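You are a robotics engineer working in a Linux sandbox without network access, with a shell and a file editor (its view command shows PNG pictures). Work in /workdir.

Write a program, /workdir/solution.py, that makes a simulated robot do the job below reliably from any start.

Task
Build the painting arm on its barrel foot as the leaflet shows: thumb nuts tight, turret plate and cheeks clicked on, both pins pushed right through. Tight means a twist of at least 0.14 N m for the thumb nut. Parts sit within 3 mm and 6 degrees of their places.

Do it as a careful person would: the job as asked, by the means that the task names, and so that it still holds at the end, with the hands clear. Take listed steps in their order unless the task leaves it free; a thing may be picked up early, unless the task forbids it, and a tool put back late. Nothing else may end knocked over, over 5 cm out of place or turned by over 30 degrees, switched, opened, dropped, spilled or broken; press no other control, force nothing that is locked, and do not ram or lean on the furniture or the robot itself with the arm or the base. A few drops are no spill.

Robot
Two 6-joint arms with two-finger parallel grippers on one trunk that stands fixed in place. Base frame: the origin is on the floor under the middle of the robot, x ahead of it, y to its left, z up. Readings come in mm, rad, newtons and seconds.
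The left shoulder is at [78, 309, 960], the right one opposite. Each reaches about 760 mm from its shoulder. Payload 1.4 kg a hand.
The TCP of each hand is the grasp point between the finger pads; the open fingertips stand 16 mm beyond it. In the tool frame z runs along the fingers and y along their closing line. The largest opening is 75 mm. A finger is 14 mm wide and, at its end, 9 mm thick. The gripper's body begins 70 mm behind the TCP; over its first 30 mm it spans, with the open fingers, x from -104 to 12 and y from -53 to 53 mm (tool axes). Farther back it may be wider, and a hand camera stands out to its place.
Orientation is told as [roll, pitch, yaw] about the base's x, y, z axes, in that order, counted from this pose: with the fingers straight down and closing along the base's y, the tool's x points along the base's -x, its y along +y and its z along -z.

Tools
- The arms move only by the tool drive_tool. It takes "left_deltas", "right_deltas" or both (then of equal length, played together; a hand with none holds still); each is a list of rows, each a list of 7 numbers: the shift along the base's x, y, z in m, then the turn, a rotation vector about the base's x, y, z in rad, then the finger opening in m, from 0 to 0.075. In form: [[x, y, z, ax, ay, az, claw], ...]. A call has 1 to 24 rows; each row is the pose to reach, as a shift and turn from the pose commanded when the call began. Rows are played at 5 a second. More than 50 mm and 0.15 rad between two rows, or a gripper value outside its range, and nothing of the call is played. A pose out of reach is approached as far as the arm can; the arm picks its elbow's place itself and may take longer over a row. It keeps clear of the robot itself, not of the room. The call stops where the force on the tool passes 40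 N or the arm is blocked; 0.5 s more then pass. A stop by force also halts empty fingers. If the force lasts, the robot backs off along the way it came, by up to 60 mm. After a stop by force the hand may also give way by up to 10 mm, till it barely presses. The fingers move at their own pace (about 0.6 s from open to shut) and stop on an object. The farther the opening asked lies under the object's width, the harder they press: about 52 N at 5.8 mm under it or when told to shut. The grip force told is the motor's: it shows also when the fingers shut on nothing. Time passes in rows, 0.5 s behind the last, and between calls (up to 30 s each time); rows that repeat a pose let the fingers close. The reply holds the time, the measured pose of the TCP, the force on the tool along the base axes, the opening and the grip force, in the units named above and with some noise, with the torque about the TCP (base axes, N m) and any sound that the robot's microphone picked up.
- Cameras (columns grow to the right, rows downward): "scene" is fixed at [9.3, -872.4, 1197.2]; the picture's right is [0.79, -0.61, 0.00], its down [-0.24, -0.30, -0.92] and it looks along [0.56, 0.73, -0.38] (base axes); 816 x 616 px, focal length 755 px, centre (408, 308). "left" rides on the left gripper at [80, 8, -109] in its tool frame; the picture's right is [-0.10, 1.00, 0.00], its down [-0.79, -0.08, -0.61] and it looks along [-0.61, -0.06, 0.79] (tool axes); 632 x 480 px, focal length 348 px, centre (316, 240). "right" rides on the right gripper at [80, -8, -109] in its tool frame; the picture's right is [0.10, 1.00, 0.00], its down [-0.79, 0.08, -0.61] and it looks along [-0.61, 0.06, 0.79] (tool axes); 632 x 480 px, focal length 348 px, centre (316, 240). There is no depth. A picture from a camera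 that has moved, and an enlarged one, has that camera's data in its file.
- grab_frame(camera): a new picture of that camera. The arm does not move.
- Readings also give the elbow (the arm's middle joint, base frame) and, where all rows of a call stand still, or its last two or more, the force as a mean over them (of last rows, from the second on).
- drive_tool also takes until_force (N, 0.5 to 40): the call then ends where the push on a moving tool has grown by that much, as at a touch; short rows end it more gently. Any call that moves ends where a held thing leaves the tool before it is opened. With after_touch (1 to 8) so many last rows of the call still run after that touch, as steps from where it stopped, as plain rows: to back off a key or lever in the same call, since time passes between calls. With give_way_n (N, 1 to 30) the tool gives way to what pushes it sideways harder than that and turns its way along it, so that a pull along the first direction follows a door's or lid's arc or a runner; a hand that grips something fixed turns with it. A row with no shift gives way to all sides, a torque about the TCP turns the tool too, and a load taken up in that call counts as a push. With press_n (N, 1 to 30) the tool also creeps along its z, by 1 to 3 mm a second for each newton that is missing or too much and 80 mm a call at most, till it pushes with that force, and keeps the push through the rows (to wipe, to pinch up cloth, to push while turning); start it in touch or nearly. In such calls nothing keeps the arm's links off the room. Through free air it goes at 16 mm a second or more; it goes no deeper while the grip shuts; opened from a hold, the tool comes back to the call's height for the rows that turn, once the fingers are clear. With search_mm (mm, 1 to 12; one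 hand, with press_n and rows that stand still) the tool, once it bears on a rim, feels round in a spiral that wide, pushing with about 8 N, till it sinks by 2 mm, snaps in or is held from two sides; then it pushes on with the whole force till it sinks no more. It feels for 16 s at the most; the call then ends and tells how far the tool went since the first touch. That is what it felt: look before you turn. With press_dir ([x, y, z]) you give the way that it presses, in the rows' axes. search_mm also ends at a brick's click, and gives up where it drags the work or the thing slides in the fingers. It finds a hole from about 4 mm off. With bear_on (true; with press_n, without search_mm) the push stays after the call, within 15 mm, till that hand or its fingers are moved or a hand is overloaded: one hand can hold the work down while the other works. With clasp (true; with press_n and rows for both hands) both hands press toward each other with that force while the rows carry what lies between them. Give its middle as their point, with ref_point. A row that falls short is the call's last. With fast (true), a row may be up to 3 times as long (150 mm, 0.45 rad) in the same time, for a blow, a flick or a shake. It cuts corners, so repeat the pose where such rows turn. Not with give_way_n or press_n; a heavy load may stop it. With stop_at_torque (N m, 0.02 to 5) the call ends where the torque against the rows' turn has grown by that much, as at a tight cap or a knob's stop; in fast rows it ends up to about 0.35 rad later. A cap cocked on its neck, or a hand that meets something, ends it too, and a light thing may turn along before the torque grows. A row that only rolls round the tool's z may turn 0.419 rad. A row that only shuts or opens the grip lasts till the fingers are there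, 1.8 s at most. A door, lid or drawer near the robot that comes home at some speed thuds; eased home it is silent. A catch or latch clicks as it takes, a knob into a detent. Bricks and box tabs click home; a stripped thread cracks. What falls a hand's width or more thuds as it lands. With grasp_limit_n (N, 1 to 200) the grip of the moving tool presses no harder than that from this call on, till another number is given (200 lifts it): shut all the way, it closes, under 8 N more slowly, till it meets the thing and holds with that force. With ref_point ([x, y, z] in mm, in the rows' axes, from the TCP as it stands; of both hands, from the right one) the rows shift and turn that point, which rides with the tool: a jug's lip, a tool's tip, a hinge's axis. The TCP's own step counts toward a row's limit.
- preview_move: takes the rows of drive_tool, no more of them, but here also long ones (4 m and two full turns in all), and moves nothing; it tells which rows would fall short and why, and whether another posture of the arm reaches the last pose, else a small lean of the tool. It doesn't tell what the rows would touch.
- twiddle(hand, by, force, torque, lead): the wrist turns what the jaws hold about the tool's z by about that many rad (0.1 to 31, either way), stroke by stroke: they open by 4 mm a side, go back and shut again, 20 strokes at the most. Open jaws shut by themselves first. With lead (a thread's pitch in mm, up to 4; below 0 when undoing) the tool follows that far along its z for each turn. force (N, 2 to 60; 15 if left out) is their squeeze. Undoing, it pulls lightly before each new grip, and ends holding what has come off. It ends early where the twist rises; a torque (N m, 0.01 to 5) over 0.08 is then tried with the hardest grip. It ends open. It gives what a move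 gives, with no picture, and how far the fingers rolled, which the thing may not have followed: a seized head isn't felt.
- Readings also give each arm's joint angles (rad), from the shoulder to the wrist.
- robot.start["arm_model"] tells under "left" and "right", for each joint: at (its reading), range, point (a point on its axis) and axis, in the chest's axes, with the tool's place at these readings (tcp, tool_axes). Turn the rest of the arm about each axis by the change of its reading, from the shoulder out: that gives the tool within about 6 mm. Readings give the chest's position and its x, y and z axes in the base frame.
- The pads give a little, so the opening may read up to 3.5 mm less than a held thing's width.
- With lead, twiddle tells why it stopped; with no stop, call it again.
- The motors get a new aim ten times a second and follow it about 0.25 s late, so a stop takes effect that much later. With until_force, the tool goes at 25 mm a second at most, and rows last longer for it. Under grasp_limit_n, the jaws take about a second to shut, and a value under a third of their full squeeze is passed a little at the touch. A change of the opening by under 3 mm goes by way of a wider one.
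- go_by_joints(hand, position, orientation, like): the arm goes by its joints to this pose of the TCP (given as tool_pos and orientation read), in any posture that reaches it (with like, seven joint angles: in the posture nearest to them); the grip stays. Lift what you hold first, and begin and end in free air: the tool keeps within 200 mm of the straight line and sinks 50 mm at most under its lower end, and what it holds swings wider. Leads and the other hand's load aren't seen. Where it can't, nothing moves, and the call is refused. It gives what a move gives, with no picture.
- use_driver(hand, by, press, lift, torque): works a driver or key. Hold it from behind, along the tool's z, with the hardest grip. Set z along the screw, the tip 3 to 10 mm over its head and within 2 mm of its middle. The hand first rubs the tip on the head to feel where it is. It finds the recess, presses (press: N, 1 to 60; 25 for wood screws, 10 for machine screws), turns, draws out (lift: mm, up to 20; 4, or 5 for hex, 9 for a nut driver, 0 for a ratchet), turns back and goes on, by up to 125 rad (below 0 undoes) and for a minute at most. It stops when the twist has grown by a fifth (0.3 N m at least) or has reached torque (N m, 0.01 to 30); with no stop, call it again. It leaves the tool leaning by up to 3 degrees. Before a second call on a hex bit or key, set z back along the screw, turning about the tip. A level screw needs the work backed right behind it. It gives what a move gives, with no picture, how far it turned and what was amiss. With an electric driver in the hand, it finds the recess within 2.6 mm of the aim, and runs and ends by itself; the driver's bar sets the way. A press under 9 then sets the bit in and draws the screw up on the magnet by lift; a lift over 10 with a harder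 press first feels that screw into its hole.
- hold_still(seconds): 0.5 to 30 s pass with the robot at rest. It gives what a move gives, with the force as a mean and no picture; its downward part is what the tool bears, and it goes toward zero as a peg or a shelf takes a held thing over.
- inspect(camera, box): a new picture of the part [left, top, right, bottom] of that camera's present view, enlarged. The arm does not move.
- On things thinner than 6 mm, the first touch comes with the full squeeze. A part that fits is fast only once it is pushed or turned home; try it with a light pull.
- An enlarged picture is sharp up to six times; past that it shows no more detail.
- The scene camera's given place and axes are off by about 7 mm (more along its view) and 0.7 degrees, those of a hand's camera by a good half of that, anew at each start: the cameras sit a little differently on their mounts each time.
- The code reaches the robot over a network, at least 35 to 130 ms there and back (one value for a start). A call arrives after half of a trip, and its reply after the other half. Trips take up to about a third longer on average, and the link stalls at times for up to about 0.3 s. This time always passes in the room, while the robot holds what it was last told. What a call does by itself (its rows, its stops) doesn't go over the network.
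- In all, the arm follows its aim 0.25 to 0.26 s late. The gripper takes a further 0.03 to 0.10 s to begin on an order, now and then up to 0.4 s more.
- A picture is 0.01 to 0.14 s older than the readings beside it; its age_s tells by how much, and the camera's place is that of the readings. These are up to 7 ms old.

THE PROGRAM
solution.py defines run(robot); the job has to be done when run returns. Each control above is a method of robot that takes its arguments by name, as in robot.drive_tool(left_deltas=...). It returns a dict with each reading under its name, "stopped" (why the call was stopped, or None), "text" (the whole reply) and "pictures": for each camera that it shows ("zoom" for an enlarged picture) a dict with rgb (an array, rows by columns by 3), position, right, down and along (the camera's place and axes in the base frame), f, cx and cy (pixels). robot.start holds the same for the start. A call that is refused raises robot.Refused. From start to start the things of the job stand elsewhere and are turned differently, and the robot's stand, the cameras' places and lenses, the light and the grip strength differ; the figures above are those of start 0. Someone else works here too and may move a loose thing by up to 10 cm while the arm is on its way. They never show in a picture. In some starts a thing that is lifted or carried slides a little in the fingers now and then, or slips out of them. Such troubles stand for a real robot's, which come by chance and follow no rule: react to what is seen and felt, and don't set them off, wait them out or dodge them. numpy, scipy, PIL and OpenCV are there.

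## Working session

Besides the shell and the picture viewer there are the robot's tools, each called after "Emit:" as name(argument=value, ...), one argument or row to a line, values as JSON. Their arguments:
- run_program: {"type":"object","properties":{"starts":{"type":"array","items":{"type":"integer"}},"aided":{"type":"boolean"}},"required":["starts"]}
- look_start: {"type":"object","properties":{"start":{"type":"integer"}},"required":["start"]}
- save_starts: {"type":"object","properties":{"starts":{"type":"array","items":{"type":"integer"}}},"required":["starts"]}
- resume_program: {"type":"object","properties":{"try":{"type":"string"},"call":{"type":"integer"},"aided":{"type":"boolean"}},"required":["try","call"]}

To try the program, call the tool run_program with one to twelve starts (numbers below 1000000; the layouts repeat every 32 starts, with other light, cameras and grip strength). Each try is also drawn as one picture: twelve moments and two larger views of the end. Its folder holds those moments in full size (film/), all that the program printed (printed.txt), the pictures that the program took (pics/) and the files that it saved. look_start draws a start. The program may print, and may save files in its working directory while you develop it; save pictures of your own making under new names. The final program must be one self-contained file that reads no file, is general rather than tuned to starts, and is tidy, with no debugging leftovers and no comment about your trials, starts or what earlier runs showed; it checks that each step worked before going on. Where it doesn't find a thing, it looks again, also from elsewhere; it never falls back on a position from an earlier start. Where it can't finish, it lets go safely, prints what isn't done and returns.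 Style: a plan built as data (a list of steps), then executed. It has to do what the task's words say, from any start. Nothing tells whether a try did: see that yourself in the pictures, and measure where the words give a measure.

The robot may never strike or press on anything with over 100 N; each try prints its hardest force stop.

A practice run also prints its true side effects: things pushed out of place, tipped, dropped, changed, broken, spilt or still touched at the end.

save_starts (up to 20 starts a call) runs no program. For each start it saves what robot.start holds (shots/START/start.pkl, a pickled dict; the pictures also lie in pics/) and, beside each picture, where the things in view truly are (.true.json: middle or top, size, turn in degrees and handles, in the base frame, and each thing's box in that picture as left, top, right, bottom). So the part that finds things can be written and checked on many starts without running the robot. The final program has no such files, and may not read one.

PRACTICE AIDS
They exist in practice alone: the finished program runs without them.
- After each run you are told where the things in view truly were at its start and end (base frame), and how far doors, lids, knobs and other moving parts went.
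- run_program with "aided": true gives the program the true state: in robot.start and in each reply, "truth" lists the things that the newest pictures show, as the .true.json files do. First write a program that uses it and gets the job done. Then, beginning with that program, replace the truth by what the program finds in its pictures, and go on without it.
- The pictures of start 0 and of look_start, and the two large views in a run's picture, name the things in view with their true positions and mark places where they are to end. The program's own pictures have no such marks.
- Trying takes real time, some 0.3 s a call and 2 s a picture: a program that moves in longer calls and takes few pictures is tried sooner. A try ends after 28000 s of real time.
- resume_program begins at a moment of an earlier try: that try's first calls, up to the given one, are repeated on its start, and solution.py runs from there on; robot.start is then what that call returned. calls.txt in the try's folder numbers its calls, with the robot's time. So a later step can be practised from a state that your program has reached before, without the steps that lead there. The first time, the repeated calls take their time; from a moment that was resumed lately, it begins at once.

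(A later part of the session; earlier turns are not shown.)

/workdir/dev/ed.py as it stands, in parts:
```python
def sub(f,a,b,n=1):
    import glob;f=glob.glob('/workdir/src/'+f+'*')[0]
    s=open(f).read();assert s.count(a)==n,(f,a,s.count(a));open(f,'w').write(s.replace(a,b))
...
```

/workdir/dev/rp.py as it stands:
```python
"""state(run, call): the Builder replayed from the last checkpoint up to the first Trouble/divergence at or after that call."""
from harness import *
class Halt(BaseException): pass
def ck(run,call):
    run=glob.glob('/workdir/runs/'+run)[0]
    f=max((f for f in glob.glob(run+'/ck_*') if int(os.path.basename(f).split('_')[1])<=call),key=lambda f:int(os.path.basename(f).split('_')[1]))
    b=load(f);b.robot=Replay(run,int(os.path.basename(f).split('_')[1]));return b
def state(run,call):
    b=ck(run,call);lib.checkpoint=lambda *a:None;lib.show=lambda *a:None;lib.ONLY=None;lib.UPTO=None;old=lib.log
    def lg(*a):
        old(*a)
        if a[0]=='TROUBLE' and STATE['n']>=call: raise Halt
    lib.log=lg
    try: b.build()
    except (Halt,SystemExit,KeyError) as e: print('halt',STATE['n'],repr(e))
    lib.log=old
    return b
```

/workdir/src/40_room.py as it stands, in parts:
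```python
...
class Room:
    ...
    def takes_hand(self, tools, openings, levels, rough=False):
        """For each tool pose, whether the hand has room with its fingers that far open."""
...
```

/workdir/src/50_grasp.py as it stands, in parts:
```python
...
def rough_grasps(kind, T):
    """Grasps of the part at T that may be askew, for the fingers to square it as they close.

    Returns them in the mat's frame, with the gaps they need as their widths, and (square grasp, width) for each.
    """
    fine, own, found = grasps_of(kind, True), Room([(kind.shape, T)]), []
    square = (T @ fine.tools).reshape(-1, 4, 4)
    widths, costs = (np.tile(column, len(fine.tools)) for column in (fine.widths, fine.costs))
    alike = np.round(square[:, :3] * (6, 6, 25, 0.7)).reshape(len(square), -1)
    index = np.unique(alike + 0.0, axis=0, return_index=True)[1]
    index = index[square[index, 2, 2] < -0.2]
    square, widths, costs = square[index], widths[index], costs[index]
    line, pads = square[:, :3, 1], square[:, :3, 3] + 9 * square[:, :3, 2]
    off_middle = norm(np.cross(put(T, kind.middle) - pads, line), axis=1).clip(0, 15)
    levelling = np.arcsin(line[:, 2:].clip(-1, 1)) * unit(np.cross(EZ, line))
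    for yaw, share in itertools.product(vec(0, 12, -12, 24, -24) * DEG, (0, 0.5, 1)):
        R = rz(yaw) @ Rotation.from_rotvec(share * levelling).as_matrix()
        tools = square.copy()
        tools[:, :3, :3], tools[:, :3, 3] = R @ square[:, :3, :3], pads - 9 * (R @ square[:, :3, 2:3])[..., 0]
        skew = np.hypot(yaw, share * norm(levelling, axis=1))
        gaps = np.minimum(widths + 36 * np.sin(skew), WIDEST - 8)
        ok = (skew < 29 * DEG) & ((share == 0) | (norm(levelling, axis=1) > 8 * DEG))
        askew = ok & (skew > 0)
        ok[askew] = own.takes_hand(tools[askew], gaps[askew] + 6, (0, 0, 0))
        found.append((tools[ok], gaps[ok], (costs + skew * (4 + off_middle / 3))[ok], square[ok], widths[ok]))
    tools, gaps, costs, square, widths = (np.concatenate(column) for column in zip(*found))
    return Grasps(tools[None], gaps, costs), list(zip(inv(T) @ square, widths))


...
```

```bash
cd /workdir && cat src/70_build.py | head -380
```

```text
# ---------------------------------------------------------------- handling parts

class Handler(Scout):
    def examine(self, arm, part, *doubts, others=()):
        """Measures the part from where the hand is, and gives it up as lost if it isn't there."""
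        views = self.watch(arm, part.centre, 2 * part.shape.radius + 25)
        seen = self.refit(part, views, *doubts, others=others)
        show("examine", views, [(part.shape, part.T)])  # DEV
        if not seen:
            self.lose(part)
            raise Trouble("the part is not where it should be")
        return views

    def make_sure(self, part, views):
        """Seeks a better fit round about for a part that the views bear out poorly, and gives it up if there is none."""
        if part.score < 0.42:
            around = [shifted(part.T, shift) for far, count in ((12, 6), (24, 12)) for shift in layer(circle(0, 0, far, count), 0)]
            self.refit(part, views, spread((4, 4, 1), (2, 2, 8)), others=around)
        if part.score < LIKELY:
            self.lose(part)
            raise Trouble("the part is not where it should be")

    def mind_flips(self, part, views):
        """Takes the part to lie the other way round if the views clearly show it so."""
        sights = sights_of(views, self.bodies(part), part.centre, part.shape.radius + 8)
        fits = [judged(part.kind, part.T @ flip, False, 1.2, sights, None, 2000) for flip in part.kind.flips]
        best = max(fits, key=lambda fit: fit.evidence)
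        log("flips", name_of(part.kind), part.handled, [(f.score, f.evidence) for f in fits])  # DEV
        if best.score > LIKELY and best.evidence > (1.3 if part.handled else 1.12) * fits[0].evidence + 10:
            log("FLIPPED", name_of(part.kind))  # DEV
            part.T = best.T

    def refit_held(self, arm, views):
        """Measures the held part, which may have slid or swung between the pads."""
        part, tool = arm.load, arm.tool()
        pads = put(tool, 7 * EZ)
        slides = [levered(spread((s, 0.6, s), (1.5, 3 * s, 1.5), tool[:3, :3]), part.centre - pads) for s in (2, 5)]
        if part.settling is None:
            seen = self.refit(part, views, spread(0.4, 0.7), *slides, least=0.27)
        else:
            others = [tool @ part.settling, halfway(part.T, tool @ part.settling)]
            seen = self.refit(part, views, spread(0.4, 0.7), slides[0] + spread(1, 4), others=others, least=0.27)
        swung = [nudged(part.T, np.r_[0, 0, 0, a * DEG * tool[:3, 1]], pads) for a in range(-105, 106, 15) if a]
        seen = seen or self.refit(part, views, slides[0] + spread(1, 2), others=swung)
        part.in_hand = inv(tool) @ part.T
        if not seen:
            raise Trouble("the part has shifted in the fingers")

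    def approach(self, part, move):
        """How wide to open the fingers for the move, and the pose to look at the part from."""
        grasp, room = part.T @ move.relabel @ move.grasp, self.room(part)
        way_in = np.array([backed(grasp, back) for back in (0, 10, 20)])
        opening = move.gap and next((move.gap + extra for extra in (20, 14)
                                     if room.takes_hand(way_in, move.gap + extra + 2, TIGHT).all()), move.gap + 8)
        room = self.room()
        for back, height in ((60, 70), (45, 60), (35, 45), (35, 0)):
            T = backed(grasp, back)
            T = shifted(T, max(0, height - put(T, 16 * EZ)[2]) * EZ)
            q = move.arm.joints(T)
            if leeway(q) > 0.06 and room.takes_path(move.arm, np.array([q]), ROOMY, [opening]):
                break
        return T, opening

    def first_open(self, part, moves):
        """The first of the moves that the arm has a way to; None if there is none."""
        room = self.room()
        for move in moves:
            (before, opening), grasp = self.approach(part, move), part.T @ move.relabel @ move.grasp
            if room.passable(move.arm, [before, backed(grasp, 24), grasp], opening):
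                return move
        return None

    def draw_near(self, part, move, in_hole=False):
        """Brings the hand before the part and measures it anew; returns the tool's pose for the move."""
        arm = move.arm
        self.take_up(arm)
        self.travel(arm, *self.approach(part, move))
        self.review()
        if self.lost:
            raise Trouble("a part has been moved")
        before = part.T
        views = self.examine(arm, part, spread(0.5, 1), spread((4, 4, 1), (2, 2, 8)))
        if not in_hole:
            self.make_sure(part, views)
            self.mind_flips(part, views)
        grasp = part.T @ move.relabel @ move.grasp
        if pieces(before, part.T, 20) > 3 or not self.room(part).takes_hand(
                shifted(grasp, 1.5 * EZ)[None], max(arm.opening - 3, 0), TIGHT)[0]:
            raise Trouble("the part lies otherwise than it seemed to")
        part.T, part.handled = part.T @ move.relabel, True
        part.haunts = (part.T,)
        self.shunned.append(grasp)
        return grasp

    def pick(self, part, move, lift):
        upward = lift[2] > 0.7 * norm(lift)
        arm, grasp = move.arm, self.draw_near(part, move, not upward)
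        self.glide(arm, backed(grasp, 24))
        for _ in range(2):
            stopped = self.straight(arm, grasp, 5, until_force=15)["stopped"]
            log("at grasp", gap(arm.tool(), grasp), arm.force)  # DEV
            if norm(gap(arm.tool(), grasp)[:3]) < 1.7:
                break
            if not stopped:
                arm.aim_checks = 1
                arm.check_aim()
        opening = arm.opening
        if norm(gap(arm.tool(), grasp)[:3]) < 5:
            self.grip(arm, move.width - 7)
        log("closed", move.width, arm.width, gap(arm.tool(), grasp), arm.force)  # DEV
        if not move.width - 3.3 < arm.width < move.gap + (0.7 if move.gap == move.width else 6):
            empty = arm.width < max(move.width - 6, 1)
            self.grip(arm, opening)
            self.withdraw(arm)
            if empty:
                part.mirages += (part.centre,)
                self.lose(part)
            else:
                self.examine(arm, part, spread(0.5, 1), spread((4, 4, 1), (2, 2, 8)))
            raise Trouble("the fingers did not close on the part")
        views = self.look(arm, (part.centre, 2 * part.shape.radius + 15))
        tool = arm.tool()
        held = nudged(pose(), gap(pose(), inv(tool) @ grasp) * (1, 0, 1, 0, 1, 0))
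        part.T, part.cov = tool @ held @ inv(move.square), spread((0.6, 0.6, 0.6), (1, 1.5, 1), tool[:3, :3])
        if move.purpose == "tow":
            part.settling, askew = inv(tool) @ part.T, tool @ held @ inv(move.grasp)
            self.refit(part, views, spread(0, 0), spread(2, 4), others=[halfway(part.T, askew), askew])
        else:
            part.settling = None
            self.refit(part, views, spread(0, 0))
        show("closed", views, [(part.shape, part.T), *arm.bodies()[:2]])  # DEV
        arm.load, part.in_hand = part, inv(tool) @ part.T
        part.stuck, part.clarity, part.mirages = False, 0.0, ()
        if self.straight(arm, shifted(tool, lift), 10, until_force=25 if upward else 14)["stopped"]:
            self.release(arm)
            raise Trouble("the part would not come free")
        self.shunned.pop()
        log("lifted", arm.width, gap(pose(), part.in_hand @ move.grasp))  # DEV

    def release(self, arm):
        arm.load = None
        self.grip(arm, arm.width + 9.5)
        self.withdraw(arm)

    def put_down(self, arm, rest):
        part = arm.load
        self.travel(arm, shifted(rest, 15 * EZ) @ inv(part.in_hand))
        with contextlib.suppress(Trouble):
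            self.refit_held(arm, self.watch(arm, part.centre, 2 * part.shape.radius + 25))
        self.glide(arm, shifted(rest, 5 * EZ) @ inv(part.in_hand))
        self.straight(arm, shifted(rest, -1.5 * EZ) @ inv(part.in_hand), 1.5)
        log("put down", gap(part.T, rest), arm.force)  # DEV
        self.release(arm)
        part.T, part.cov = rest, lying_doubt(1.5, 2, False)
        self.examine(arm, part, spread(0, 0), spread((4, 4, 1), (2, 2, 8)))

    def resting_place(self, arm):
        """Where on the mat the held part can be put down, in whatever way its hold allows; None if nowhere."""
        part, room = arm.load, self.room(arm.load)
        held = Grasps(np.array(part.kind.variants)[:, None] @ inv(part.in_hand), vec(arm.width), vec(0))
        holds = Holds(room, [arm], part.kind, held)
        rests = [stop.T @ part.kind.variants[costs.argmin()]
                 for stop in sorted(holds.stopovers, key=lambda stop: stop.holds.min() + stop.cost)[:20]
                 for costs in [holds.at(stop.T)] if np.isfinite(costs.min())]
        lowest = np.r_[put(part.T, part.shape.hull), put(arm.tool(), FINGER_TIP.hull)][:, 2].min()
        rests += [shifted(part.T, spot - (*part.centre[:2], lowest - 3)) for spot in holds.spots()]
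        return next((rest for rest in rests
                     if room.passable(arm, [shifted(rest, 15 * EZ), rest] @ inv(part.in_hand), arm.width, part)), None)

    def set_aside(self, arm):
        with contextlib.suppress(Trouble):
            self.refit_held(arm, self.watch(arm, arm.load.centre, 2 * arm.load.shape.radius + 25))
        rest = self.resting_place(arm)
        if rest is None:
            raise Trouble("there is no place to put the part down")
        self.put_down(arm, rest)

    def drag(self, part, move):
        """Drags the part along under the shut fingertips."""
        arm, shift = move.arm, gap(part.T, move.rest)[:3]
        start = self.draw_near(part, move)
        self.glide(arm, shifted(start, 6 * EZ))
        self.straight(arm, shifted(start, -5 * EZ), 3, until_force=8)
        path = [shifted(arm.aimed(), share * shift) for share in np.linspace(0, 1, 21)[1:]]
        self.press(arm, -EZ, 3, 4, path)
        log("dragged", shift, gap(start, arm.tool()), arm.force)  # DEV
        part.T = shifted(part.T, gap(start, arm.tool())[:3] * (1, 1, 0))
        self.straight(arm, backed(shifted(arm.tool(), 20 * EZ), 25), 10)
        self.lose(part)
        self.search()
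        if part not in self.parts:
            raise Trouble("the dragged part is not to be seen")


# ---------------------------------------------------------------- fitting parts

PITCH, RUNNING_GRIP, FULL_GRIP, TIGHT_TWIST = 1.0, 15, 200, 0.25
PLAY = spread(0.2, 0.2), spread((1.5, 1.5, 1), 1.5)    # how far a fitted part may have moved: hardly, or within its play
FOOT = vec(0, 15, 75)    # the point that the upright arm leans about


class Fitter(Handler):
    def goal(self, step):
        parent = self.fitted.get(step.on)
        return (parent.T if parent else self.goal(next(s for s in PLAN if s.name == step.on))) @ pose(step.place)

    def way(self, step):
        """The way in, as the part that takes the step's part now stands."""
        return self.goal(step)[:3, :3] @ step.way

    def relabel(self, part, step):
        """Of the turns that leave the part looking the same, the one that brings it nearest to its place."""
        goal = self.goal(step)
        return max(step.kind.variants, key=lambda V: ((part.T @ V)[:3, :3] * goal[:3, :3]).sum())

    def miss(self, part, step):
        """The shift and turn that would bring the part's nose to its place."""
        return gap(part.T @ self.relabel(part, step) @ pose(step.nose), self.goal(step) @ pose(step.nose))

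    def short(self, part, step):
        return self.miss(part, step)[:3] @ self.way(step)

    def aside(self, part, step):
        """The shift that would bring the part in line: at its nose, or at the hole's mouth once the nose is inside."""
        miss, way = self.miss(part, step), self.way(step)
        shift = miss[:3] - np.clip(step.stroke - miss[:3] @ way, 0, step.stroke) * np.cross(miss[3:], way)
        return shift - (shift @ way) * way

    def tilt(self, part, step):
        turn = self.miss(part, step)[3:]
        return norm(np.cross(turn, self.way(step)) if len(step.kind.variants) > 4 else turn)

    def engaged(self, part, step, slack=1.0):
        return (norm(self.aside(part, step)) < 3.5 * slack and self.tilt(part, step) < 10 * DEG * slack
                and -3 * slack < self.short(part, step) < step.stroke + 2 * slack)

    def on_rim(self, part, step):
        return self.short(part, step) > step.stroke - 3.5

    def tool_at(self, arm, step, short):
        """The tool's pose with the held part that far short of its place."""
        return shifted(self.goal(step), -short * self.way(step)) @ inv(arm.load.in_hand)

    def refit_parent(self, step, views):
        """Measures the part that takes the step's part; a firm one only if the hand's camera shows it too."""
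        parent = self.fitted[step.on]
        if not step.frail:
            if views[-1].shows(put(parent.T, parent.shape.cover(8))).mean() > 0.3:
                self.refit(parent, views, *PLAY, least=0.15)
        elif not self.refit(parent, views, *PLAY, PLAY[0] + levered(spread(0, 2.5), parent.centre - FOOT), least=0.15):
            self.lose(parent)
            raise Trouble(f"the {step.on} has left its place")

    def depths(self, step, most):
        """The part's poses on its way in, up to that far short of its place."""
        return [shifted(self.goal(step), -short * self.way(step)) for short in np.arange(0, most + 2, 3.0)]

    def check(self, arm, part, step, most):
        """Measures a part that has been let go at most that far short of its place, and the one that takes it."""
        part.T = part.T @ self.relabel(part, step)
        if step.guided:
            part.T = pose(part.T[:3, 3], aligning(part.T[:3, :3] @ step.way, self.way(step)) @ part.T[:3, :3])
        others = [pose(T[:3, 3], part.T[:3, :3]) for T in self.depths(step, most + 3)]
        views = self.examine(arm, part, spread(0.6, 1), spread(1 + np.abs(step.way), 3), others=others)
        self.refit_parent(step, views)
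        return views

    def sight(self, arm, step):
        """Measures the held part and the one that takes it."""
        part = arm.load
        mouth = put(shifted(self.goal(step), -step.stroke * self.way(step)), step.nose)
        views = self.watch(arm, (mouth + part.centre) / 2, 2 * part.shape.radius + norm(mouth - part.centre) / 2 + 25)
        self.refit_parent(step, views)
        self.refit_held(arm, views)
        show("sight", views, [(part.shape, part.T), (self.fitted[step.on].shape, self.fitted[step.on].T)])  # DEV
        log("MISS", self.miss(part, step), arm.force)  # DEV

    def line_up(self, arm, step):
        """Brings the part to just before its hole, by the readings and then by the pictures."""
        arm.aim_checks = 0
        for _ in range(4):
            for _ in range(3):
                self.run_up(arm, self.tool_at(arm, step, step.stroke + 4), self.way(step))
                log("ran up", self.miss(arm.load, step))  # DEV
                if norm(self.aside(arm.load, step)) < 0.5:
                    break
            self.sight(arm, step)
            if norm(self.aside(arm.load, step)) < 0.75:
                break

    def depth(self, arm, step):
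        """How far short of its place the hand has room to bring the part."""
        room = self.room(arm.load)
        for short in np.arange(step.slacks[0], step.slacks[-1] + 3.1):
            tool = self.tool_at(arm, step, short)
            if leeway(arm.joints(tool)) > 0.04 and all(room.takes_hand(tool[None], arm.width + extra, TIGHT)[0] for extra in (1, 7)):
                return short
        raise Trouble("the hand has no room with the part held so")

    def push(self, arm, step, depth):
        """Pushes the part in till it is that far short of its place, with a wiggle where it is held up inside."""
        part, end, force = arm.load, depth - (2 if depth == step.slacks[0] else 0.5), 6 if step.frail else 9
        for wiggles in range(3):
            if wiggles:
                self.wiggle(arm, self.tool_at(arm, step, end), self.way(step), 1.5 + 1.5 * wiggles)
            self.creep(arm, self.tool_at(arm, step, end), self.way(step), force)
            log("pushed", self.miss(part, step), arm.force)  # DEV
            if step.frail or self.on_rim(part, step) or self.short(part, step) > depth + 1.5:
                self.sight(arm, step)
            if self.on_rim(part, step) or self.short(part, step) < depth + 2:
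                return

    def wipe(self, arm, step):
        """Slides the part that bears on the rim across its hole, with a light push."""
        aside = self.aside(arm.load, step)
        middle = self.tool_at(arm, step, step.stroke - 3.5)
        self.through(arm, [shifted(middle, far * unit(aside))
                           for far in (*np.arange(-norm(aside), 2.6, 0.6), 1.5, 0.5, 0)])

    def feel(self, arm, step, attempt):
        """Seeks the hole with a part that bears on its rim."""
        if attempt % 2 == 0:
            self.wipe(arm, step)
        elif step.frail:
            self.wiggle(arm, self.tool_at(arm, step, 0), self.way(step), 3.5)
        else:
            self.press(arm, self.way(step), 4, 10, search_mm=7)
        log("felt", attempt, self.miss(arm.load, step), arm.force)  # DEV

    def insert(self, arm, step):
        part, parent, snaps = arm.load, self.fitted[step.on], self.snaps
        part.haunts = tuple(shifted(self.goal(step), -share * step.stroke * self.way(step)) for share in (0, 0.3, 0.6))
        self.travel(arm, self.tool_at(arm, step, step.stroke + 12))
        self.sight(arm, step)
        self.shunned.append(self.tool_at(arm, step, 0))
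        for attempt in range(6):
            self.line_up(arm, step)
            depth, unloaded = self.depth(arm, step), parent.T
            self.push(arm, step, depth)
            if self.on_rim(part, step) and self.snaps == snaps:
                self.feel(arm, step, attempt)
                self.push(arm, step, depth)
            if step.finish == "click" and self.snaps == snaps and not self.on_rim(part, step):
                self.press(arm, self.way(step), 12, 10)
                self.sight(arm, step)
            part.clicked = step.finish == "click" and self.snaps > snaps
            if part.clicked or not self.on_rim(part, step) and self.short(part, step) < max(step.slacks[-1], depth) + 3.5:
                return self.shunned.pop()
            parent.T = unloaded
            out = step.stroke + 5 - self.short(part, step)
            if self.straight(arm, shifted(arm.tool(), -out * self.way(step)), 3, until_force=14 if step.frail else 25)["stopped"]:
                return None
        raise Trouble("the part would not go in")

    def way_to_poke(self, part, step, left):
        """An arm and its tool's pose on the part from which to push it in by what is left."""
        goal, room = self.goal(step), self.room()
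        at_home = Room(self.bodies(part) + self.furniture + [(part.shape, goal)])
        for point in step.backs:
            pokes = pokes_at(vec(*point), step.way)
            holds = Holds(at_home, self.arms, part.kind, pokes, self.shunned)
            for a, _, k in holds.distinct(holds.at(goal, self.way(step), left + 5), 30):
                tools = [shifted(goal @ pokes.tools[0, k], far * self.way(step)) for far in (-left - 15, 4)]
                if room.passable(self.arms[a], tools, 0):
                    return self.arms[a], pokes.tools[0, k]
        raise Trouble("no fingertip can get at the part")

    def poke(self, part, step, force):
        """Pushes the part home with the shut fingertips."""
        left = max(self.short(part, step), 0)
        arm, poke = self.way_to_poke(part, step, left)
        log("poke", arm.hand, left, poke)  # DEV
        self.take_up(arm)
        self.travel(arm, shifted(self.goal(step) @ poke, -(left + 15) * self.way(step)), 0)
        self.check(arm, part, step, left)
        left = before = max(self.short(part, step), 0)
        home, arm.aim_checks = shifted(self.goal(step) @ poke, 4 * self.way(step)), 0
        self.run_up(arm, shifted(home, -(left + 4) * self.way(step)), self.way(step))
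        beyond = shifted(home, (force / STIFFNESS if step.finish == "click" else force / 3) * self.way(step))
        for wiggles in range(3):
```

```bash
cd /workdir && cat src/70_build.py | tail -n +381; cat dev/x2.py
```

```text
            if wiggles:
                self.wiggle(arm, beyond, self.way(step), 2.8)
            self.creep(arm, beyond, self.way(step), force)
            left = np.clip(gap(arm.tool(), home)[:3] @ self.way(step), 0, left)
            if left < 0.8 or step.finish == "click":
                break
        log("poked", gap(arm.tool(), home), arm.force)  # DEV
        part.T = shifted(part.T, (before - left) * self.way(step))
        self.straight(arm, shifted(arm.tool(), -20 * self.way(step)), 10)
        self.check(arm, part, step, before)

    def let_go(self, arm, step):
        part = arm.load
        self.release(arm)
        views = self.check(arm, part, step, max(self.short(part, step), 0))
        if not (step.guided or part.clicked):
            self.mind_flips(part, views)
        log("LET GO", self.miss(part, step), part.clicked)  # DEV

    def push_on(self, part, step):
        """Pushes a part that stands far out of its hole farther in, with a new grasp if one has the room."""
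        holds, slack = Holds(self.room(part), self.arms, part.kind, None, self.shunned), step.slacks[0]
        costs = holds.at(shifted(self.goal(step), -slack * self.way(step)), self.way(step), self.short(part, step) - slack)
        moves = [Move("fit", self.arms[a], 0, *[holds.grasps.tools[variant, family], holds.grasps.widths[family]] * 2,
                      self.relabel(part, step)) for a, variant, family in holds.distinct(costs + holds.grasps.costs, 12)]
        if move := self.first_open(part, moves):
            log("push on", move.arm.hand, part.T @ move.relabel @ move.grasp)  # DEV
            self.pick(part, move, 0 * self.way(step))
            self.push(move.arm, step, slack)
            self.let_go(move.arm, step)

    def screw(self, nut, step):
        """Turns the nut down, stroke by stroke, and tightens it."""
        room = self.room()
        for arm, grasp, sweep in Holds(self.room(nut), self.arms, NUT, None, self.shunned).sweeps(self.goal(step)):
            tools = [self.goal(step) @ pose(R=rz(-a)) @ grasp for a in np.linspace(0, sweep, 5)]
            if room.passable(arm, [backed(tools[0], 40), *tools], 28):
                break
        else:
            raise Trouble("the fingers have no room to turn the nut")
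        log("sweep", arm.hand, grasp, sweep / DEG)  # DEV

        def turned_to(a):
            return shifted(self.goal(step), height * EZ) @ pose(R=rz(-a)) @ grasp

        def stroke(end, pace, grip, twist):
            """Turns the nut with that grip, lets go and turns back; returns how far it got if the twist stopped it."""
            self.drive(arm, [], 0, 1, grasp_limit_n=grip)
            held, start = abs(arm.width - 18.8) < 2, arm.tool()
            stopped = held and self.through(arm, map(turned_to, np.linspace(0, end, int(end / pace) + 2)[1:]),
                                            stop_at_torque=twist)["stopped"]
            got = -gap(start, arm.tool())[5]
            log("stroke", grip, arm.width, got / DEG, arm.torque * 100, arm.force)  # DEV
            self.drive(arm, [], 28, 1, grasp_limit_n=FULL_GRIP)
            self.through(arm, map(turned_to, np.linspace(got, 0, int(abs(got) / 0.13) + 3)[1:]))
            if not held:
                self.withdraw(arm)
                raise Trouble("the fingers did not close on the nut")
            return got if stopped else None

        def measured():
            nut.T, nut.cov = shifted(self.goal(step), height * EZ), spread((0.3, 0.3, 0.8), 0.3)
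            self.examine(arm, nut, spread(0, 0))
            log("NUT", self.short(nut, step))  # DEV
            return self.short(nut, step)

        height = self.short(nut, step)
        self.take_up(arm)
        self.travel(arm, backed(turned_to(0), 35), 28)
        height = measured()
        self.glide(arm, turned_to(0))
        heights = [height]
        while height > 0.6 and (len(heights) < 4 or height < heights[-4] - 0.8):
            for _ in range(3 if height > 1.3 else 1):
                height -= PITCH * sweep / (2 * np.pi)
                if stroke(sweep, 0.13, RUNNING_GRIP, 0.12) is not None:
                    break
            heights.append(height := measured())
        tight = 0
        for _ in range(int(14 / min(sweep, 1.0))):
            if -1.8 < height < 1.5 and tight < 2:
                tight = 0 if stroke(min(sweep, 1.0), 0.035, FULL_GRIP, TIGHT_TWIST) is None else tight + 1
        height = measured()
        self.withdraw(arm)
        if tight < 2 and height < -1.8:
            nut.T, nut.stuck = self.goal(step) @ NUT.flips[1], True
            raise Trouble("the nut is upside down")
        if tight < 2 or height > 1.2:
            raise Trouble("the nut did not come tight")


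# ---------------------------------------------------------------- carrying out the plan

class Builder(Fitter):
    def part_for(self, step):
        if all(part.kind is not step.kind for part in self.loose()):
            self.missing, self.lost = [], self.lost + self.missing
            self.search()
        parts = [part for part in self.loose() if part.kind is step.kind]
        if not parts:
            raise Impasse(f"the {step.name} is not to be found")
        if len(parts) == 1:
            return parts[0]
        return min(parts, key=lambda part: (not self.engaged(part, step),
                                            Holds(self.room(part), self.arms, part.kind).at(part.T, rough=True).min()))

    def way_out(self, part, step):
        """The way along which the part sits where it is, and how far it has to go back to come free."""
        if self.engaged(part, step, 2):
            return self.way(step), step.stroke + 8 - self.short(part, step)
        sunk = -self.room(part).headroom(put(part.T, part.shape.cover(4)), 1).min()
        return -EZ, float(np.clip(sunk + 6, 20, 80))

    def options(self, part, planner, direct, way, far):
        """The moves to go on with, the better sorts first."""
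        room = self.room(part)
        picks = Holds(room, self.arms, part.kind, None, self.shunned).at(part.T, way, far)
        if np.isfinite(picks).any():
            yield from planner.moves(part.T, picks, direct)
        fetcher = Fetcher(room, self.arms, part.kind, part.T, self.shunned)
        yield from fetcher.tows(way, far)
        yield from fetcher.drags()

    def advance(self, part, planner, direct=True):
        """Makes the next move with the part; returns the arm if that now holds it for its place."""
        way, far = self.way_out(part, planner.step)
        move = self.first_open(part, self.options(part, planner, direct, way, far))
        if move is None:
            raise Trouble("there is no way to take hold of the part")
        log("plan", move.purpose, move.arm.hand, move.cost, move.width, move.gap, move.rest, part.T @ move.relabel @ move.grasp)  # DEV
        if move.purpose == "drag":
            return self.drag(part, move)
        self.pick(part, move, -far * way)
        if move.purpose == "tow":
            return self.set_aside(move.arm)
        return move.arm if move.purpose == "fit" else self.put_down(move.arm, move.rest)

    def rooms_to_come(self, step):
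        """The step's part, the room as it will be at that step, and the room that is free both now and then."""
        loose, added = self.loose(), []
        for earlier in PLAN[:PLAN.index(step) + 1]:
            if earlier.name not in self.fitted:
                part = next((p for p in loose if p.kind is earlier.kind), None)
                loose = [p for p in loose if p is not part]
                added.append((earlier.kind.shape, self.goal(earlier)))
        stay = [(MAT, pose()), (STANDS, pose()), *[(p.shape, p.T) for p in [*loose, *self.fitted.values()]]]
        return part, Room(stay + added[:-1] + self.furniture), Room(self.bodies(part) + added[:-1] + self.furniture)

    def make_ready(self, step):
        """Moves the step's part now, if it lies out of reach or the growing work would bar the way to it."""
        for _ in range(4):
            part, later, both = self.rooms_to_come(step)
            if part is None:
                return
            planner = Planner(both, self.arms, step, self.goal(step), self.shunned)
            then, now = (planner.value(Holds(room, self.arms, part.kind).at(part.T)) for room in (later, self.room(part)))
            log("ready", step.name, then, now)  # DEV
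            if then < now + 1.5:
                return
            self.advance(part, planner, direct=False)

    def bring(self, part, step):
        """Brings the part into its place, or as near to it as the hand has room."""
        planner = Planner(self.room(part), self.arms, step, self.goal(step), self.shunned)
        for _ in range(7):
            if arm := self.advance(part, planner):
                break
        else:
            raise Trouble("the part could not be turned the right way")
        self.insert(arm, step)
        self.let_go(arm, step)

    def seated(self, part, step):
        if step.finish == "click":
            return part.clicked
        return self.engaged(part, step) and self.short(part, step) < 1.5 and (step.guided or self.tilt(part, step) < 5 * DEG)

    def fit(self, step):
        if step.on not in self.fitted:
            return
        part = self.part_for(step)
        if not part.clicked and (part.stuck or not self.engaged(part, step)):
            self.bring(part, step)
        if not part.clicked and not self.engaged(part, step):
            raise Trouble("the part did not stay in its place")
        if step.finish == "screw":
            part.stuck = self.short(part, step) > step.stroke - 3.5
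            if part.stuck:
                raise Trouble("the nut is not on its thread")
            self.screw(part, step)
        else:
            for force in (6, 7, 8) if step.frail else (14, 20, 26) if step.finish == "click" else (8, 12, 16):
                if step.finish == "push" and self.short(part, step) > step.slacks[0] + 4:
                    self.push_on(part, step)
                if step.backs and not self.seated(part, step):
                    snaps = self.snaps
                    self.poke(part, step, force)
                    part.clicked = step.finish == "click" and self.snaps > snaps
            part.stuck = not self.seated(part, step)
            if part.stuck:
                raise Trouble("the part is not home")
        log("PLACED", step.name, self.miss(part, step))  # DEV
        self.fitted[step.name] = part

    def click_again(self):
        """A pop tells that a clicked part has come loose: presses them in turn till as many have clicked."""
        steps = [step for step in reversed(PLAN) if step.finish == "click" and step.name in self.fitted]
        for force, step in itertools.product((16, 24), sorted(steps, key=lambda step: step.name != "far cheek")):
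            if self.pops > 0 and step.name in self.fitted:
                snaps = self.snaps
                with contextlib.suppress(Trouble):
                    self.poke(self.fitted[step.name], step, force)
                self.pops -= self.snaps - snaps
        if self.pops > 0:
            print("A clicked part popped, and was not heard to click again.")
        self.pops = 0

    def leave_hole(self, step):
        """Lets go of a held part that is well in its hole, and draws back one that has only begun to go in."""
        for arm in self.arms:
            if arm.load and arm.load.kind is step.kind and self.engaged(arm.load, step, 2):
                if self.on_rim(arm.load, step):
                    self.straight(arm, shifted(arm.tool(), -12 * self.way(step)), 3, until_force=14)
                else:
                    self.release(arm)

    def let_down(self, arm):
        """Lowers the held part where it is, till it touches something, and lets go."""
        part = arm.load
        height = self.room(part).headroom(put(part.T, part.shape.cover(5)), 0).min()
        with contextlib.suppress(Trouble):
            self.straight(arm, shifted(arm.tool(), -max(height, 0) * EZ), 6, until_force=8)
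        if arm.load:
            self.lose(part)
            self.release(arm)

    def back_away(self, arm):
        away = arm.tool() if arm.load else backed(arm.tool(), 30)
        self.straight(arm, shifted(away, 25 * EZ), 8, until_force=15)

    def clear_hands(self):
        """Puts down what is held and parks the arms; a hand that is hemmed in backs away first."""
        for arm in sorted(self.arms, key=lambda arm: not arm.load):
            for way_out in (self.back_away, self.let_down, None):
                try:
                    if arm.load:
                        self.set_aside(arm)
                    self.park(arm)
                    break
                except Trouble as error:
                    log("TROUBLE clearing", error)  # DEV
                    if way_out is None:
                        raise
                    with contextlib.suppress(Trouble):
                        (way_out if arm.load else self.back_away)(arm)

    def persist(self, action, step, tries):
        """Tries the action till it works; after a trouble it clears the hands and looks where the parts are."""
        self.shunned, trouble = [], None
        for _ in range(tries):
            try:
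                if trouble:
                    self.leave_hole(step)
                    self.clear_hands()
                    self.review()
                if self.lost:
                    self.search()
                if self.pops:
                    self.click_again()
                return action(step)
            except (Trouble, self.robot.Refused) as error:
                log("TROUBLE", step.name, error)  # DEV
                trouble = error
        raise Impasse(f"{step.name}: {trouble}")

    def loosened(self):
        """Looks at the finished arm from several sides; returns the names of the parts that have left their places."""
        middle, steps = vec(0, 0, 130), [step for step in PLAN if step.finish == "push" or step.on in ("forearm", "wrist block")]
        views = [view for arm in self.arms for view in self.visit(arm, [(middle, 0)], 300, (middle, 200))]
        views.append(self.scene_view(middle, 220))
        for name in ("upper link", "forearm"):
            self.refit(self.fitted[name], views, *PLAY)
        faults = []
        for step in steps:
            part = self.fitted[step.name]
            if not self.refit(part, views, spread(0.5, 1), spread(2, 3), others=self.depths(step, 15), least=0.15):
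                self.lose(part)
                return [*faults, step.name]
            log("WORK", step.name, self.miss(part, step))  # DEV
            faults += [] if self.seated(part, step) else [step.name]
        show("work", views, [(p.shape, p.T) for p in self.fitted.values()])  # DEV
        return faults

    def prepare(self):
        """Moves the parts that lie awkwardly; one that can't be got at is tried again after the others."""
        waiting = [step for step in PLAN if not step.home]
        if ONLY: waiting = [step for step in waiting if step.name in ONLY]  # DEV
        for step in waiting * 2:
            if step in waiting:
                with contextlib.suppress(Impasse):
                    self.persist(self.make_ready, step, 3)
                    waiting.remove(step)

    def build(self):
        if not self.arms:  # DEV
            self.set_up()  # DEV
            checkpoint(self, "prepare")  # DEV
        if len(self.fitted) == 1 and not getattr(self, "prepared", 0):  # DEV
            self.prepare(); self.prepared = 1  # DEV
        #FINAL self.set_up()
        #FINAL self.prepare()
        for _ in range(len(PLAN) + 12):
            step = next((step for step in PLAN if step.name not in self.fitted), None)
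            if ONLY: step = next((step for step in PLAN if step.name not in self.fitted and step.name in ONLY), None)  # DEV
            checkpoint(self, step.name if step else "inspect")  # DEV
            if step and step.name == UPTO: return  # DEV
            if step:
                self.persist(self.fit, step, 8)
            elif faults := self.persist(lambda _: self.loosened(), PLAN[-1], 3):
                self.fitted = {name: part for name, part in self.fitted.items() if name not in faults}
            else:
                return
        raise Impasse("some parts do not stay in their places")


def run(robot):
    builder = Builder(robot)
    try:
        builder.build()
        print("The painting arm is built.")
    except Exception as error:
        print(f"Stopped: {error}.")
        print("Not done:", ", ".join(step.name for step in PLAN if step.name not in builder.fitted) or "the last check")
    finally:
        with contextlib.suppress(Trouble, robot.Refused):
            builder.clear_hands()
import sys;sys.path.insert(0,'/workdir/dev')
from rp import *
b=ck('029_start134',84);p=next(p for p in b.parts if p.kind is FOREARM);room=b.room(p)
print(fmt(p.T),fmt(put(p.T,p.shape.hull).min(0)),fmt(put(p.T,p.shape.hull).max(0)),'leaflet',fmt(b.furniture[-1][1]),[fmt(a.shoulder()) for a in b.arms])
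f=Fetcher(room,b.arms,FOREARM,p.T)
print('tows',np.isfinite(f.at(pose())).sum())
sl=sorted(f.slides(),key=lambda s:s[0]);print('slides',[(round(e,1),fmt(s[:2])) for e,s in sl[:14]])
for pt,e in flat_tops(FOREARM,p.T):
    pk=pokes_at(pt,-EZ);print('top',fmt(pt),np.isfinite(Holds(Room(room.bodies+[(p.shape,p.T)]),b.arms,FOREARM,pk).at(pose())).sum(),np.isfinite(Holds(Room([]),b.arms,FOREARM,pk).at(pose())).sum())
print('drags',len(f.drags()))
for k,way in enumerate(layer(circle(0,0,1,16),0)):
    for far in range(10,330,10):
        moved=f.points+far*way;a,c=f.bumps(moved,f.room,0,2),f.bumps(moved,f.others,2,8)
        if a or c: print(k*22.5,far,'room' if a else 'others',end='; ');break
R=Replay(glob.glob('runs/029_start134')[0]);
ims=[cv2.imread(f'runs/029_start134/pics/{n}.png') for n in('004_scene','028_right')]
cv2.imwrite('view/a.png',np.hstack([cv2.resize(i,(816,616)) for i in ims]))
```

```bash
cd /workdir && grep -n -A14 '^FOREARM' src/20_kit.py; sed -n 1,60p src/20_kit.py; python dev/x2.py
```

```text
# ---------------------------------------------------------------- the kit
# Places are in the mat's frame: its origin is on the mat under the barrel's middle, its axes lie as the
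# robot's do. Each part's own frame is turned as it is in the finished arm.

RANDOM = np.random.default_rng(0)
MAT_HEIGHT, TABLE, TABLE_EDGE = 752.0, -12.0, -214.0
MAKESHIFT = 1.0


def mirrored(body, *axes):
    bodies = [np.asarray(body, float)]
    for axis in axes:
        bodies += [b * np.where(np.arange(b.shape[1]) == axis, -1, 1) for b in bodies]
    return bodies


def through(outline, lo, hi, axis=2):
    return [mark(outline, lo, axis, -1), mark(outline, hi, axis, 1)]


def turns(count, axis=EZ):
    return [pose(R=rot(axis * 2 * np.pi * k / count)) for k in range(count)]


def either_way_up(variants, height):
    return variants + [pose((0, 0, height), rx(np.pi)) @ V for V in variants]


def across(axis, width, *points, cost=0.0):
    """Grips as (point between the pads, closing axis, width, cost), the better ones first."""
    return [(vec(*p), axis, width, cost + 0.1 * k) for k, p in enumerate(points)]


def by_the_tips(axis, width, *points):
    """Shallow grips, for a part that lies flat on the mat."""
    return [(vec(*p), axis, width, 0.9) for p in points]


def at_a_pinch(axis, width, *points):
    """Grips that only serve to get a part out of an awkward place."""
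    return across(axis, width, *points, cost=MAKESHIFT)


class Kind:
    """A sort of part: its shape, colour, grips, and the turns that leave it looking the same."""

    def __init__(self, colour, bodies, marks, grips, variants=None, step=1.0, tinted=slice(None)):
        self.colour, self.grips, self.variants = colour, grips, variants or turns(1)
        self.shape = Shape(bodies, marks, step)
        inside = RANDOM.uniform(self.shape.corners.min(0), self.shape.corners.max(0), (900, 3))
        inside = inside[self.shape.distance(inside) < -0.5][:150]
        in_colour = np.min([solid.distance(inside) for solid in self.shape.solids[tinted]], 0) < 0
        self.tinted, self.untinted = inside[in_colour], inside[~in_colour]
        self.tinted_corners = np.vstack([solid.corners for solid in self.shape.solids[tinted]])
        self.flips = []
        for axis in (0 * EX, EX, EY, EZ):
            flip = nudged(pose(), np.r_[0, 0, 0, np.pi * axis], self.shape.centre)
            if not any(np.allclose((known @ V)[:3, :3], flip[:3, :3]) for known in self.flips for V in self.variants):
                self.flips.append(flip)
        volumes = [ConvexHull(s.corners).volume for s in self.shape.solids]
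[147.2 -164.3 0.2|119.6 18.3 -121.1] [103.4 -223.5 -12.2] [178.3 -71.4 9.4] leaflet [190.0 0.0 0.0|0.0 0.0 0.0] ['[-504.0 -286.7 208.2]', '[-504.0 313.3 208.2]']
tows 0
slides [(np.float64(32.5), '[-0.0 -120.0]'), (np.float64(32.5), '[-0.0 -160.0]')]
top [150.5 -168.7 3.8] 14 27
top [163.3 -190.0 8.7] 11 27
top [148.9 -143.6 4.8] 15 26
drags 0
0.0 20 room; 22.5 20 room; 45.0 20 room; 67.5 40 room; 90.0 250 others; 112.5 30 room; 135.0 20 room; 157.5 10 room; 180.0 10 room; 202.5 10 room; 225.0 20 room; 247.5 30 room; 292.5 40 room; 315.0 20 room; 337.5 20 room; 
```

```bash
cd /workdir && (timeout 500 python dev/t_mock.py 2 2>&1 | tail -15)
```

```text
  File "/workdir/src/70_build.py", line 650, in persist
    return action(step)
  File "/workdir/src/70_build.py", line 563, in fit
    self.bring(part, step)
    ~~~~~~~~~~^^^^^^^^^^^^
  File "/workdir/src/70_build.py", line 546, in bring
    if arm := self.advance(part, planner):
              ~~~~~~~~~~~~^^^^^^^^^^^^^^^
  File "/workdir/src/70_build.py", line 513, in advance
    self.pick(part, move, -far * way)
    ~~~~~~~~~^^^^^^^^^^^^^^^^^^^^^^^^
  File "/workdir/src/70_build.py", line 97, in pick
    arm, grasp = move.arm, self.draw_near(part, move, not upward)
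                           ~~~~~~~~~~~~~~^^^^^^^^^^^^^^^^^^^^^^^^
TypeError: B.draw_near() takes 3 positional arguments but 4 were given
```

```bash
cd /workdir && cat dev/t_mock.py; grep -n -i -B1 -A16 'def forearm\|^FOREARM\|FOREARM *=' src/20_kit.py | head -70
```

```text
"""Runs the whole plan on ideal kinematics with vision stubbed out, to catch slips in the code."""
from harness import *
import t_plan
STATE['dir']='/workdir/view';lib.checkpoint=lambda b,t:print(t,STATE['n'],flush=True);lib.show=lambda *a:None;lib.ONLY=None;lib.UPTO=None
class Robot:
    Refused=KeyError
    def __init__(s,b): s.b=b;s.q={a.hand:PARKED.copy() for a in b.arms};s.w={a.hand:75 for a in b.arms};s.hold=0;s.stall=0
    def drive_tool(s,**k):
        STATE['n']+=1;r=dict(stopped=None,text='')
        for h,side in SIDES.items():
            rows=k.get(h+'_deltas')
            if rows:
                arm=next(a for a in s.b.arms if a.hand==h);T0=P=arm.aim;assert len(rows)<=24
                for x in rows:
                    T=nudged(T0,np.r_[np.array(x[:3])*1e3,x[3:6]]);g=gap(P,T);assert norm(g[:3])<50 and norm(g[3:])<.15,g;P=T;q=joints_for(side,T);assert leeway(q)>0
                if not(sys._getframe(5).f_code.co_name=='creep' and RANDOM.random()<.08): s.q[h]=q
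                s.w[h]=max(x[6]*1e3,s.hold-1)
                if k.get('press_n')==12: r['heard']='snap'
                if k.get('stop_at_torque')==TIGHT_TWIST: r['stopped']='torque'
            r.update({h+'_joint angles':np.insert(s.q[h],2,0),h+'_tool_pos':(0,0,0),h+'_orientation':(0,0,0),h+'_width':s.w[h],h+'_force':(0,0,0),h+'_wrist_torque':(0,0,0)})
        return r
class B(Builder):
    def watch(s,*a): return []
    look=watch
    def scene_view(s,*a): return None
    def review(s): pass
    def refit(s,part,views,*d,others=(),least=0):
        if len(others) and not any(a.load is part for a in s.arms) and part.kind not in(NUT,SHOULDER_PIN,ELBOW_PIN): part.T=others[0]
        return True
    def search(s):
        for p in list(s.lost): s.found(p)
    def draw_near(s,part,move): part.handled=True;s.robot.hold=0;g=super().draw_near(part,move);s.robot.hold=move.width;return g
    def release(s,arm): s.robot.hold=0;super().release(arm)
    def screw(s,nut,step): s.robot.hold=19.8;super().screw(nut,step);s.robot.hold=0;s.pops=0
    def loosened(s): s.pops=1;s.click_again();return super().loosened()
lib.sights_of=lambda *a:[]
b=t_plan.ideal(load(f'dev/found_{sys.argv[1]}.pkl'));b.__class__=B;b.robot=Robot(b)
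for a in b.arms: a.forget_aim();a.width=a.opening=75
b.build();print('done',STATE['n'])
89-
90:def forearm():
91-    def bar(*outline):
92-        return prism(outline, -3.85, 3.85, 0)
93-
94-    bodies = [box(-9.85, 9.85, 16.1, 57.7, -16.7, 11.9), bar(*rect(-12.35, 12.35, -11.8, 10.1)),
95-              bar((12.35, 10.1), (16.1, 10.1), (16.1, -16.7), (13.4, -16.7), (12.35, -15.7)),
96-              bar((-12.35, 10.1), (-16.9, 10.1), (-51.9, 8.3), (-51.9, -13.1), (-16.9, -16.7), (-13.4, -16.7),
97-                  (-12.35, -15.7)),
98-              bar((-51.9, 2.1), (-93.8, 2.1), (-93.8, -8.7), (-51.9, -13.1)),
99-              bar((-89.85, 2.1), (-77.95, 2.1), (-77.95, 20.5), (-79, 21.6), (-88.8, 21.6), (-89.85, 20.5))]
100-    marks = through(circle(0, 0, 3.25), -3.85, 3.85, 0) + through(rect(22, 52.2, -8.9, 5.3), -9.85, 9.85, 0)
101-    grips = (across(EX, 20, (0, 26, 3), (0, 37, 0), (0, 48, 0)) + across(EX, 8, (0, -26, 2), (0, -40, 0))
102-             + across(EZ, 28.6, (0, 26, -2.4), (0, 37, -2.4), (0, 48, -2.4), (3, 30, -2.4), (-3, 30, -2.4))
103-             + across(EZ, 22, (0, 0, -0.85)) + at_a_pinch(EZ, 26, (0, -28, -2.9), (2, -28, -2.9), (-2, -28, -2.9))
104-             + at_a_pinch(EZ, 24, (0, -42, -2.6), (2, -42, -2.6), (-2, -42, -2.6)) + at_a_pinch(EX, 8, (0, -60, -3))
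105-             + at_a_pinch(EY, 12, (0, -83.9, 14), (0, -83.9, 18), (3, -83.9, 14), (-3, -83.9, 14)))
106-    return Kind("red", bodies, marks, grips, tinted=slice(1))
--
188-    turns(2))
189:SHOULDER_PIN, ELBOW_PIN, FOREARM = pin("brass", 44), pin("white", 32), forearm()
190-BLOCK = Kind(
191-    "wood", [box(-15.95, 15.95, -26.95, 28.95, 0, 21.8)],
192-    [mark(rect(-12.1, 12.1, 11.6, 24.5), 21.8), *through(rect(-4.2, 4.2, -6.2, 6.2), 0, 21.8),
193-     *through(circle(0, -18, 4.2), 0, 21.8)],
194-    across(EX, 32, (0, 0, 12), (0, 0, 16), (0, -12, 13), (0, 12, 13), (0, 0, 7))
195-    + across(EY, 56, (0, 1, 15), (0, 1, 11), (5, 1, 13), (-5, 1, 13), (10, 1, 13), (-10, 1, 13))
196-    + across(EZ, 22, (0, -9, 11), (8, -9, 11), (-8, -9, 11)))
197-WRIST_SERVO = Kind(
198-    "blue", [box(-11.35, 11.35, -6, 6, 0, 22.4), box(-15.8, 15.8, -6, 6, 16, 18.2),
199-             turned(5.55, 0, [(5.8, 22.4), (5.8, 26.5)]), turned(5.55, 0, [(2.4, 26.5), (2.4, 29.9)])],
200-    [], across(EY, 12, (1, 0, 20), (1, 0, 22), (0, 0, 14)) + across(EX, 22.7, (0, 0, 9), (0, 0, 6))
201-    + across(EX, 31.6, (0, 0, 17), (0, 2, 17), (0, -2, 17), cost=0.5) + at_a_pinch(EY, 12, (0, 0, 6), (6, 0, 11), (-6, 0, 11))
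202-    + at_a_pinch(EZ, 29.9, (5, 0, 15)) + at_a_pinch(EZ, 22.4, (-10, 0, 11.2), (-10, 2, 11.2), (-10, -2, 11.2)),
203-    step=0.7, tinted=slice(3))
204-BRUSH = Kind("pink", [turned(0, 0, [(6.45, 0), (6.45, 21.9)]), turned(0, 0, [(3.5, 0), (3.5, -60), (1, -68)])], [],
205-             across(EY, 13, (0, 0, 12), (0, 0, 15)), turns(24), tinted=slice(1))
```

```bash
cd /workdir && cat dev/ed.py && sed -i 's/def draw_near(s,part,move): part.handled=True;s.robot.hold=0;g=super().draw_near(part,move)/def make_sure(s,*a): pass\n    def mind_flips(s,*a): pass\n    def draw_near(s,part,move,*a): part.handled=True;s.robot.hold=0;g=super().draw_near(part,move,*a)/' dev/t_mock.py && cat > dev/e33.py <<'EOF'
from ed import *
sub('50_grasp',"""    square, widths, costs = square[index], widths[index], costs[index]
""","""    leaning = index[(square[index, 2, 2] > -0.75) & (np.abs(square[index, 2, 1]) < 0.45)]
    raised = np.r_[np.zeros(len(index)), np.full(len(leaning), 3.5)]
    square, widths, costs = (column[np.r_[index, leaning]] for column in (square, widths, costs))
    square[:, 2, 3], costs = square[:, 2, 3] + raised, costs + raised / 5
""")
sub('50_grasp',"""        askew = ok & (skew > 0)
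        ok[askew] = own.takes_hand(tools[askew], gaps[askew] + 6, (0, 0, 0))
""","""        altered = ok & (skew + raised > 0)
        ok[altered] = own.takes_hand(tools[altered], gaps[altered] + 6, (0, 0, 0))
""")
EOF
python dev/e33.py; time python dev/x2.py
```

```text
def sub(f,a,b,n=1):
    import glob;f=glob.glob('/workdir/src/'+f+'*')[0]
    s=open(f).read();assert s.count(a)==n,(f,a,s.count(a));open(f,'w').write(s.replace(a,b))
def between(f,a,z,b):
    """Replaces from the start of a up to the start of z (None: the end)."""
    import glob;f=glob.glob('/workdir/src/'+f+'*')[0]
    s=open(f).read();assert s.count(a)==1,(f,a,s.count(a));i=s.index(a);j=len(s) if z is None else s.index(z,i+1);open(f,'w').write(s[:i]+b+s[j:])
[147.2 -164.3 0.2|119.6 18.3 -121.1] [103.4 -223.5 -12.2] [178.3 -71.4 9.4] leaflet [190.0 0.0 0.0|0.0 0.0 0.0] ['[-504.0 -286.7 208.2]', '[-504.0 313.3 208.2]']
tows 0
slides [(np.float64(32.5), '[-0.0 -120.0]'), (np.float64(32.5), '[-0.0 -160.0]')]
top [150.5 -168.7 3.8] 14 27
top [163.3 -190.0 8.7] 11 27
top [148.9 -143.6 4.8] 15 26
drags 0
0.0 20 room; 22.5 20 room; 45.0 20 room; 67.5 40 room; 90.0 250 others; 112.5 30 room; 135.0 20 room; 157.5 10 room; 180.0 10 room; 202.5 10 room; 225.0 20 room; 247.5 30 room; 292.5 40 room; 315.0 20 room; 337.5 20 room; 
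real	0m11.044s
user	0m10.358s
sys	0m0.310s
```

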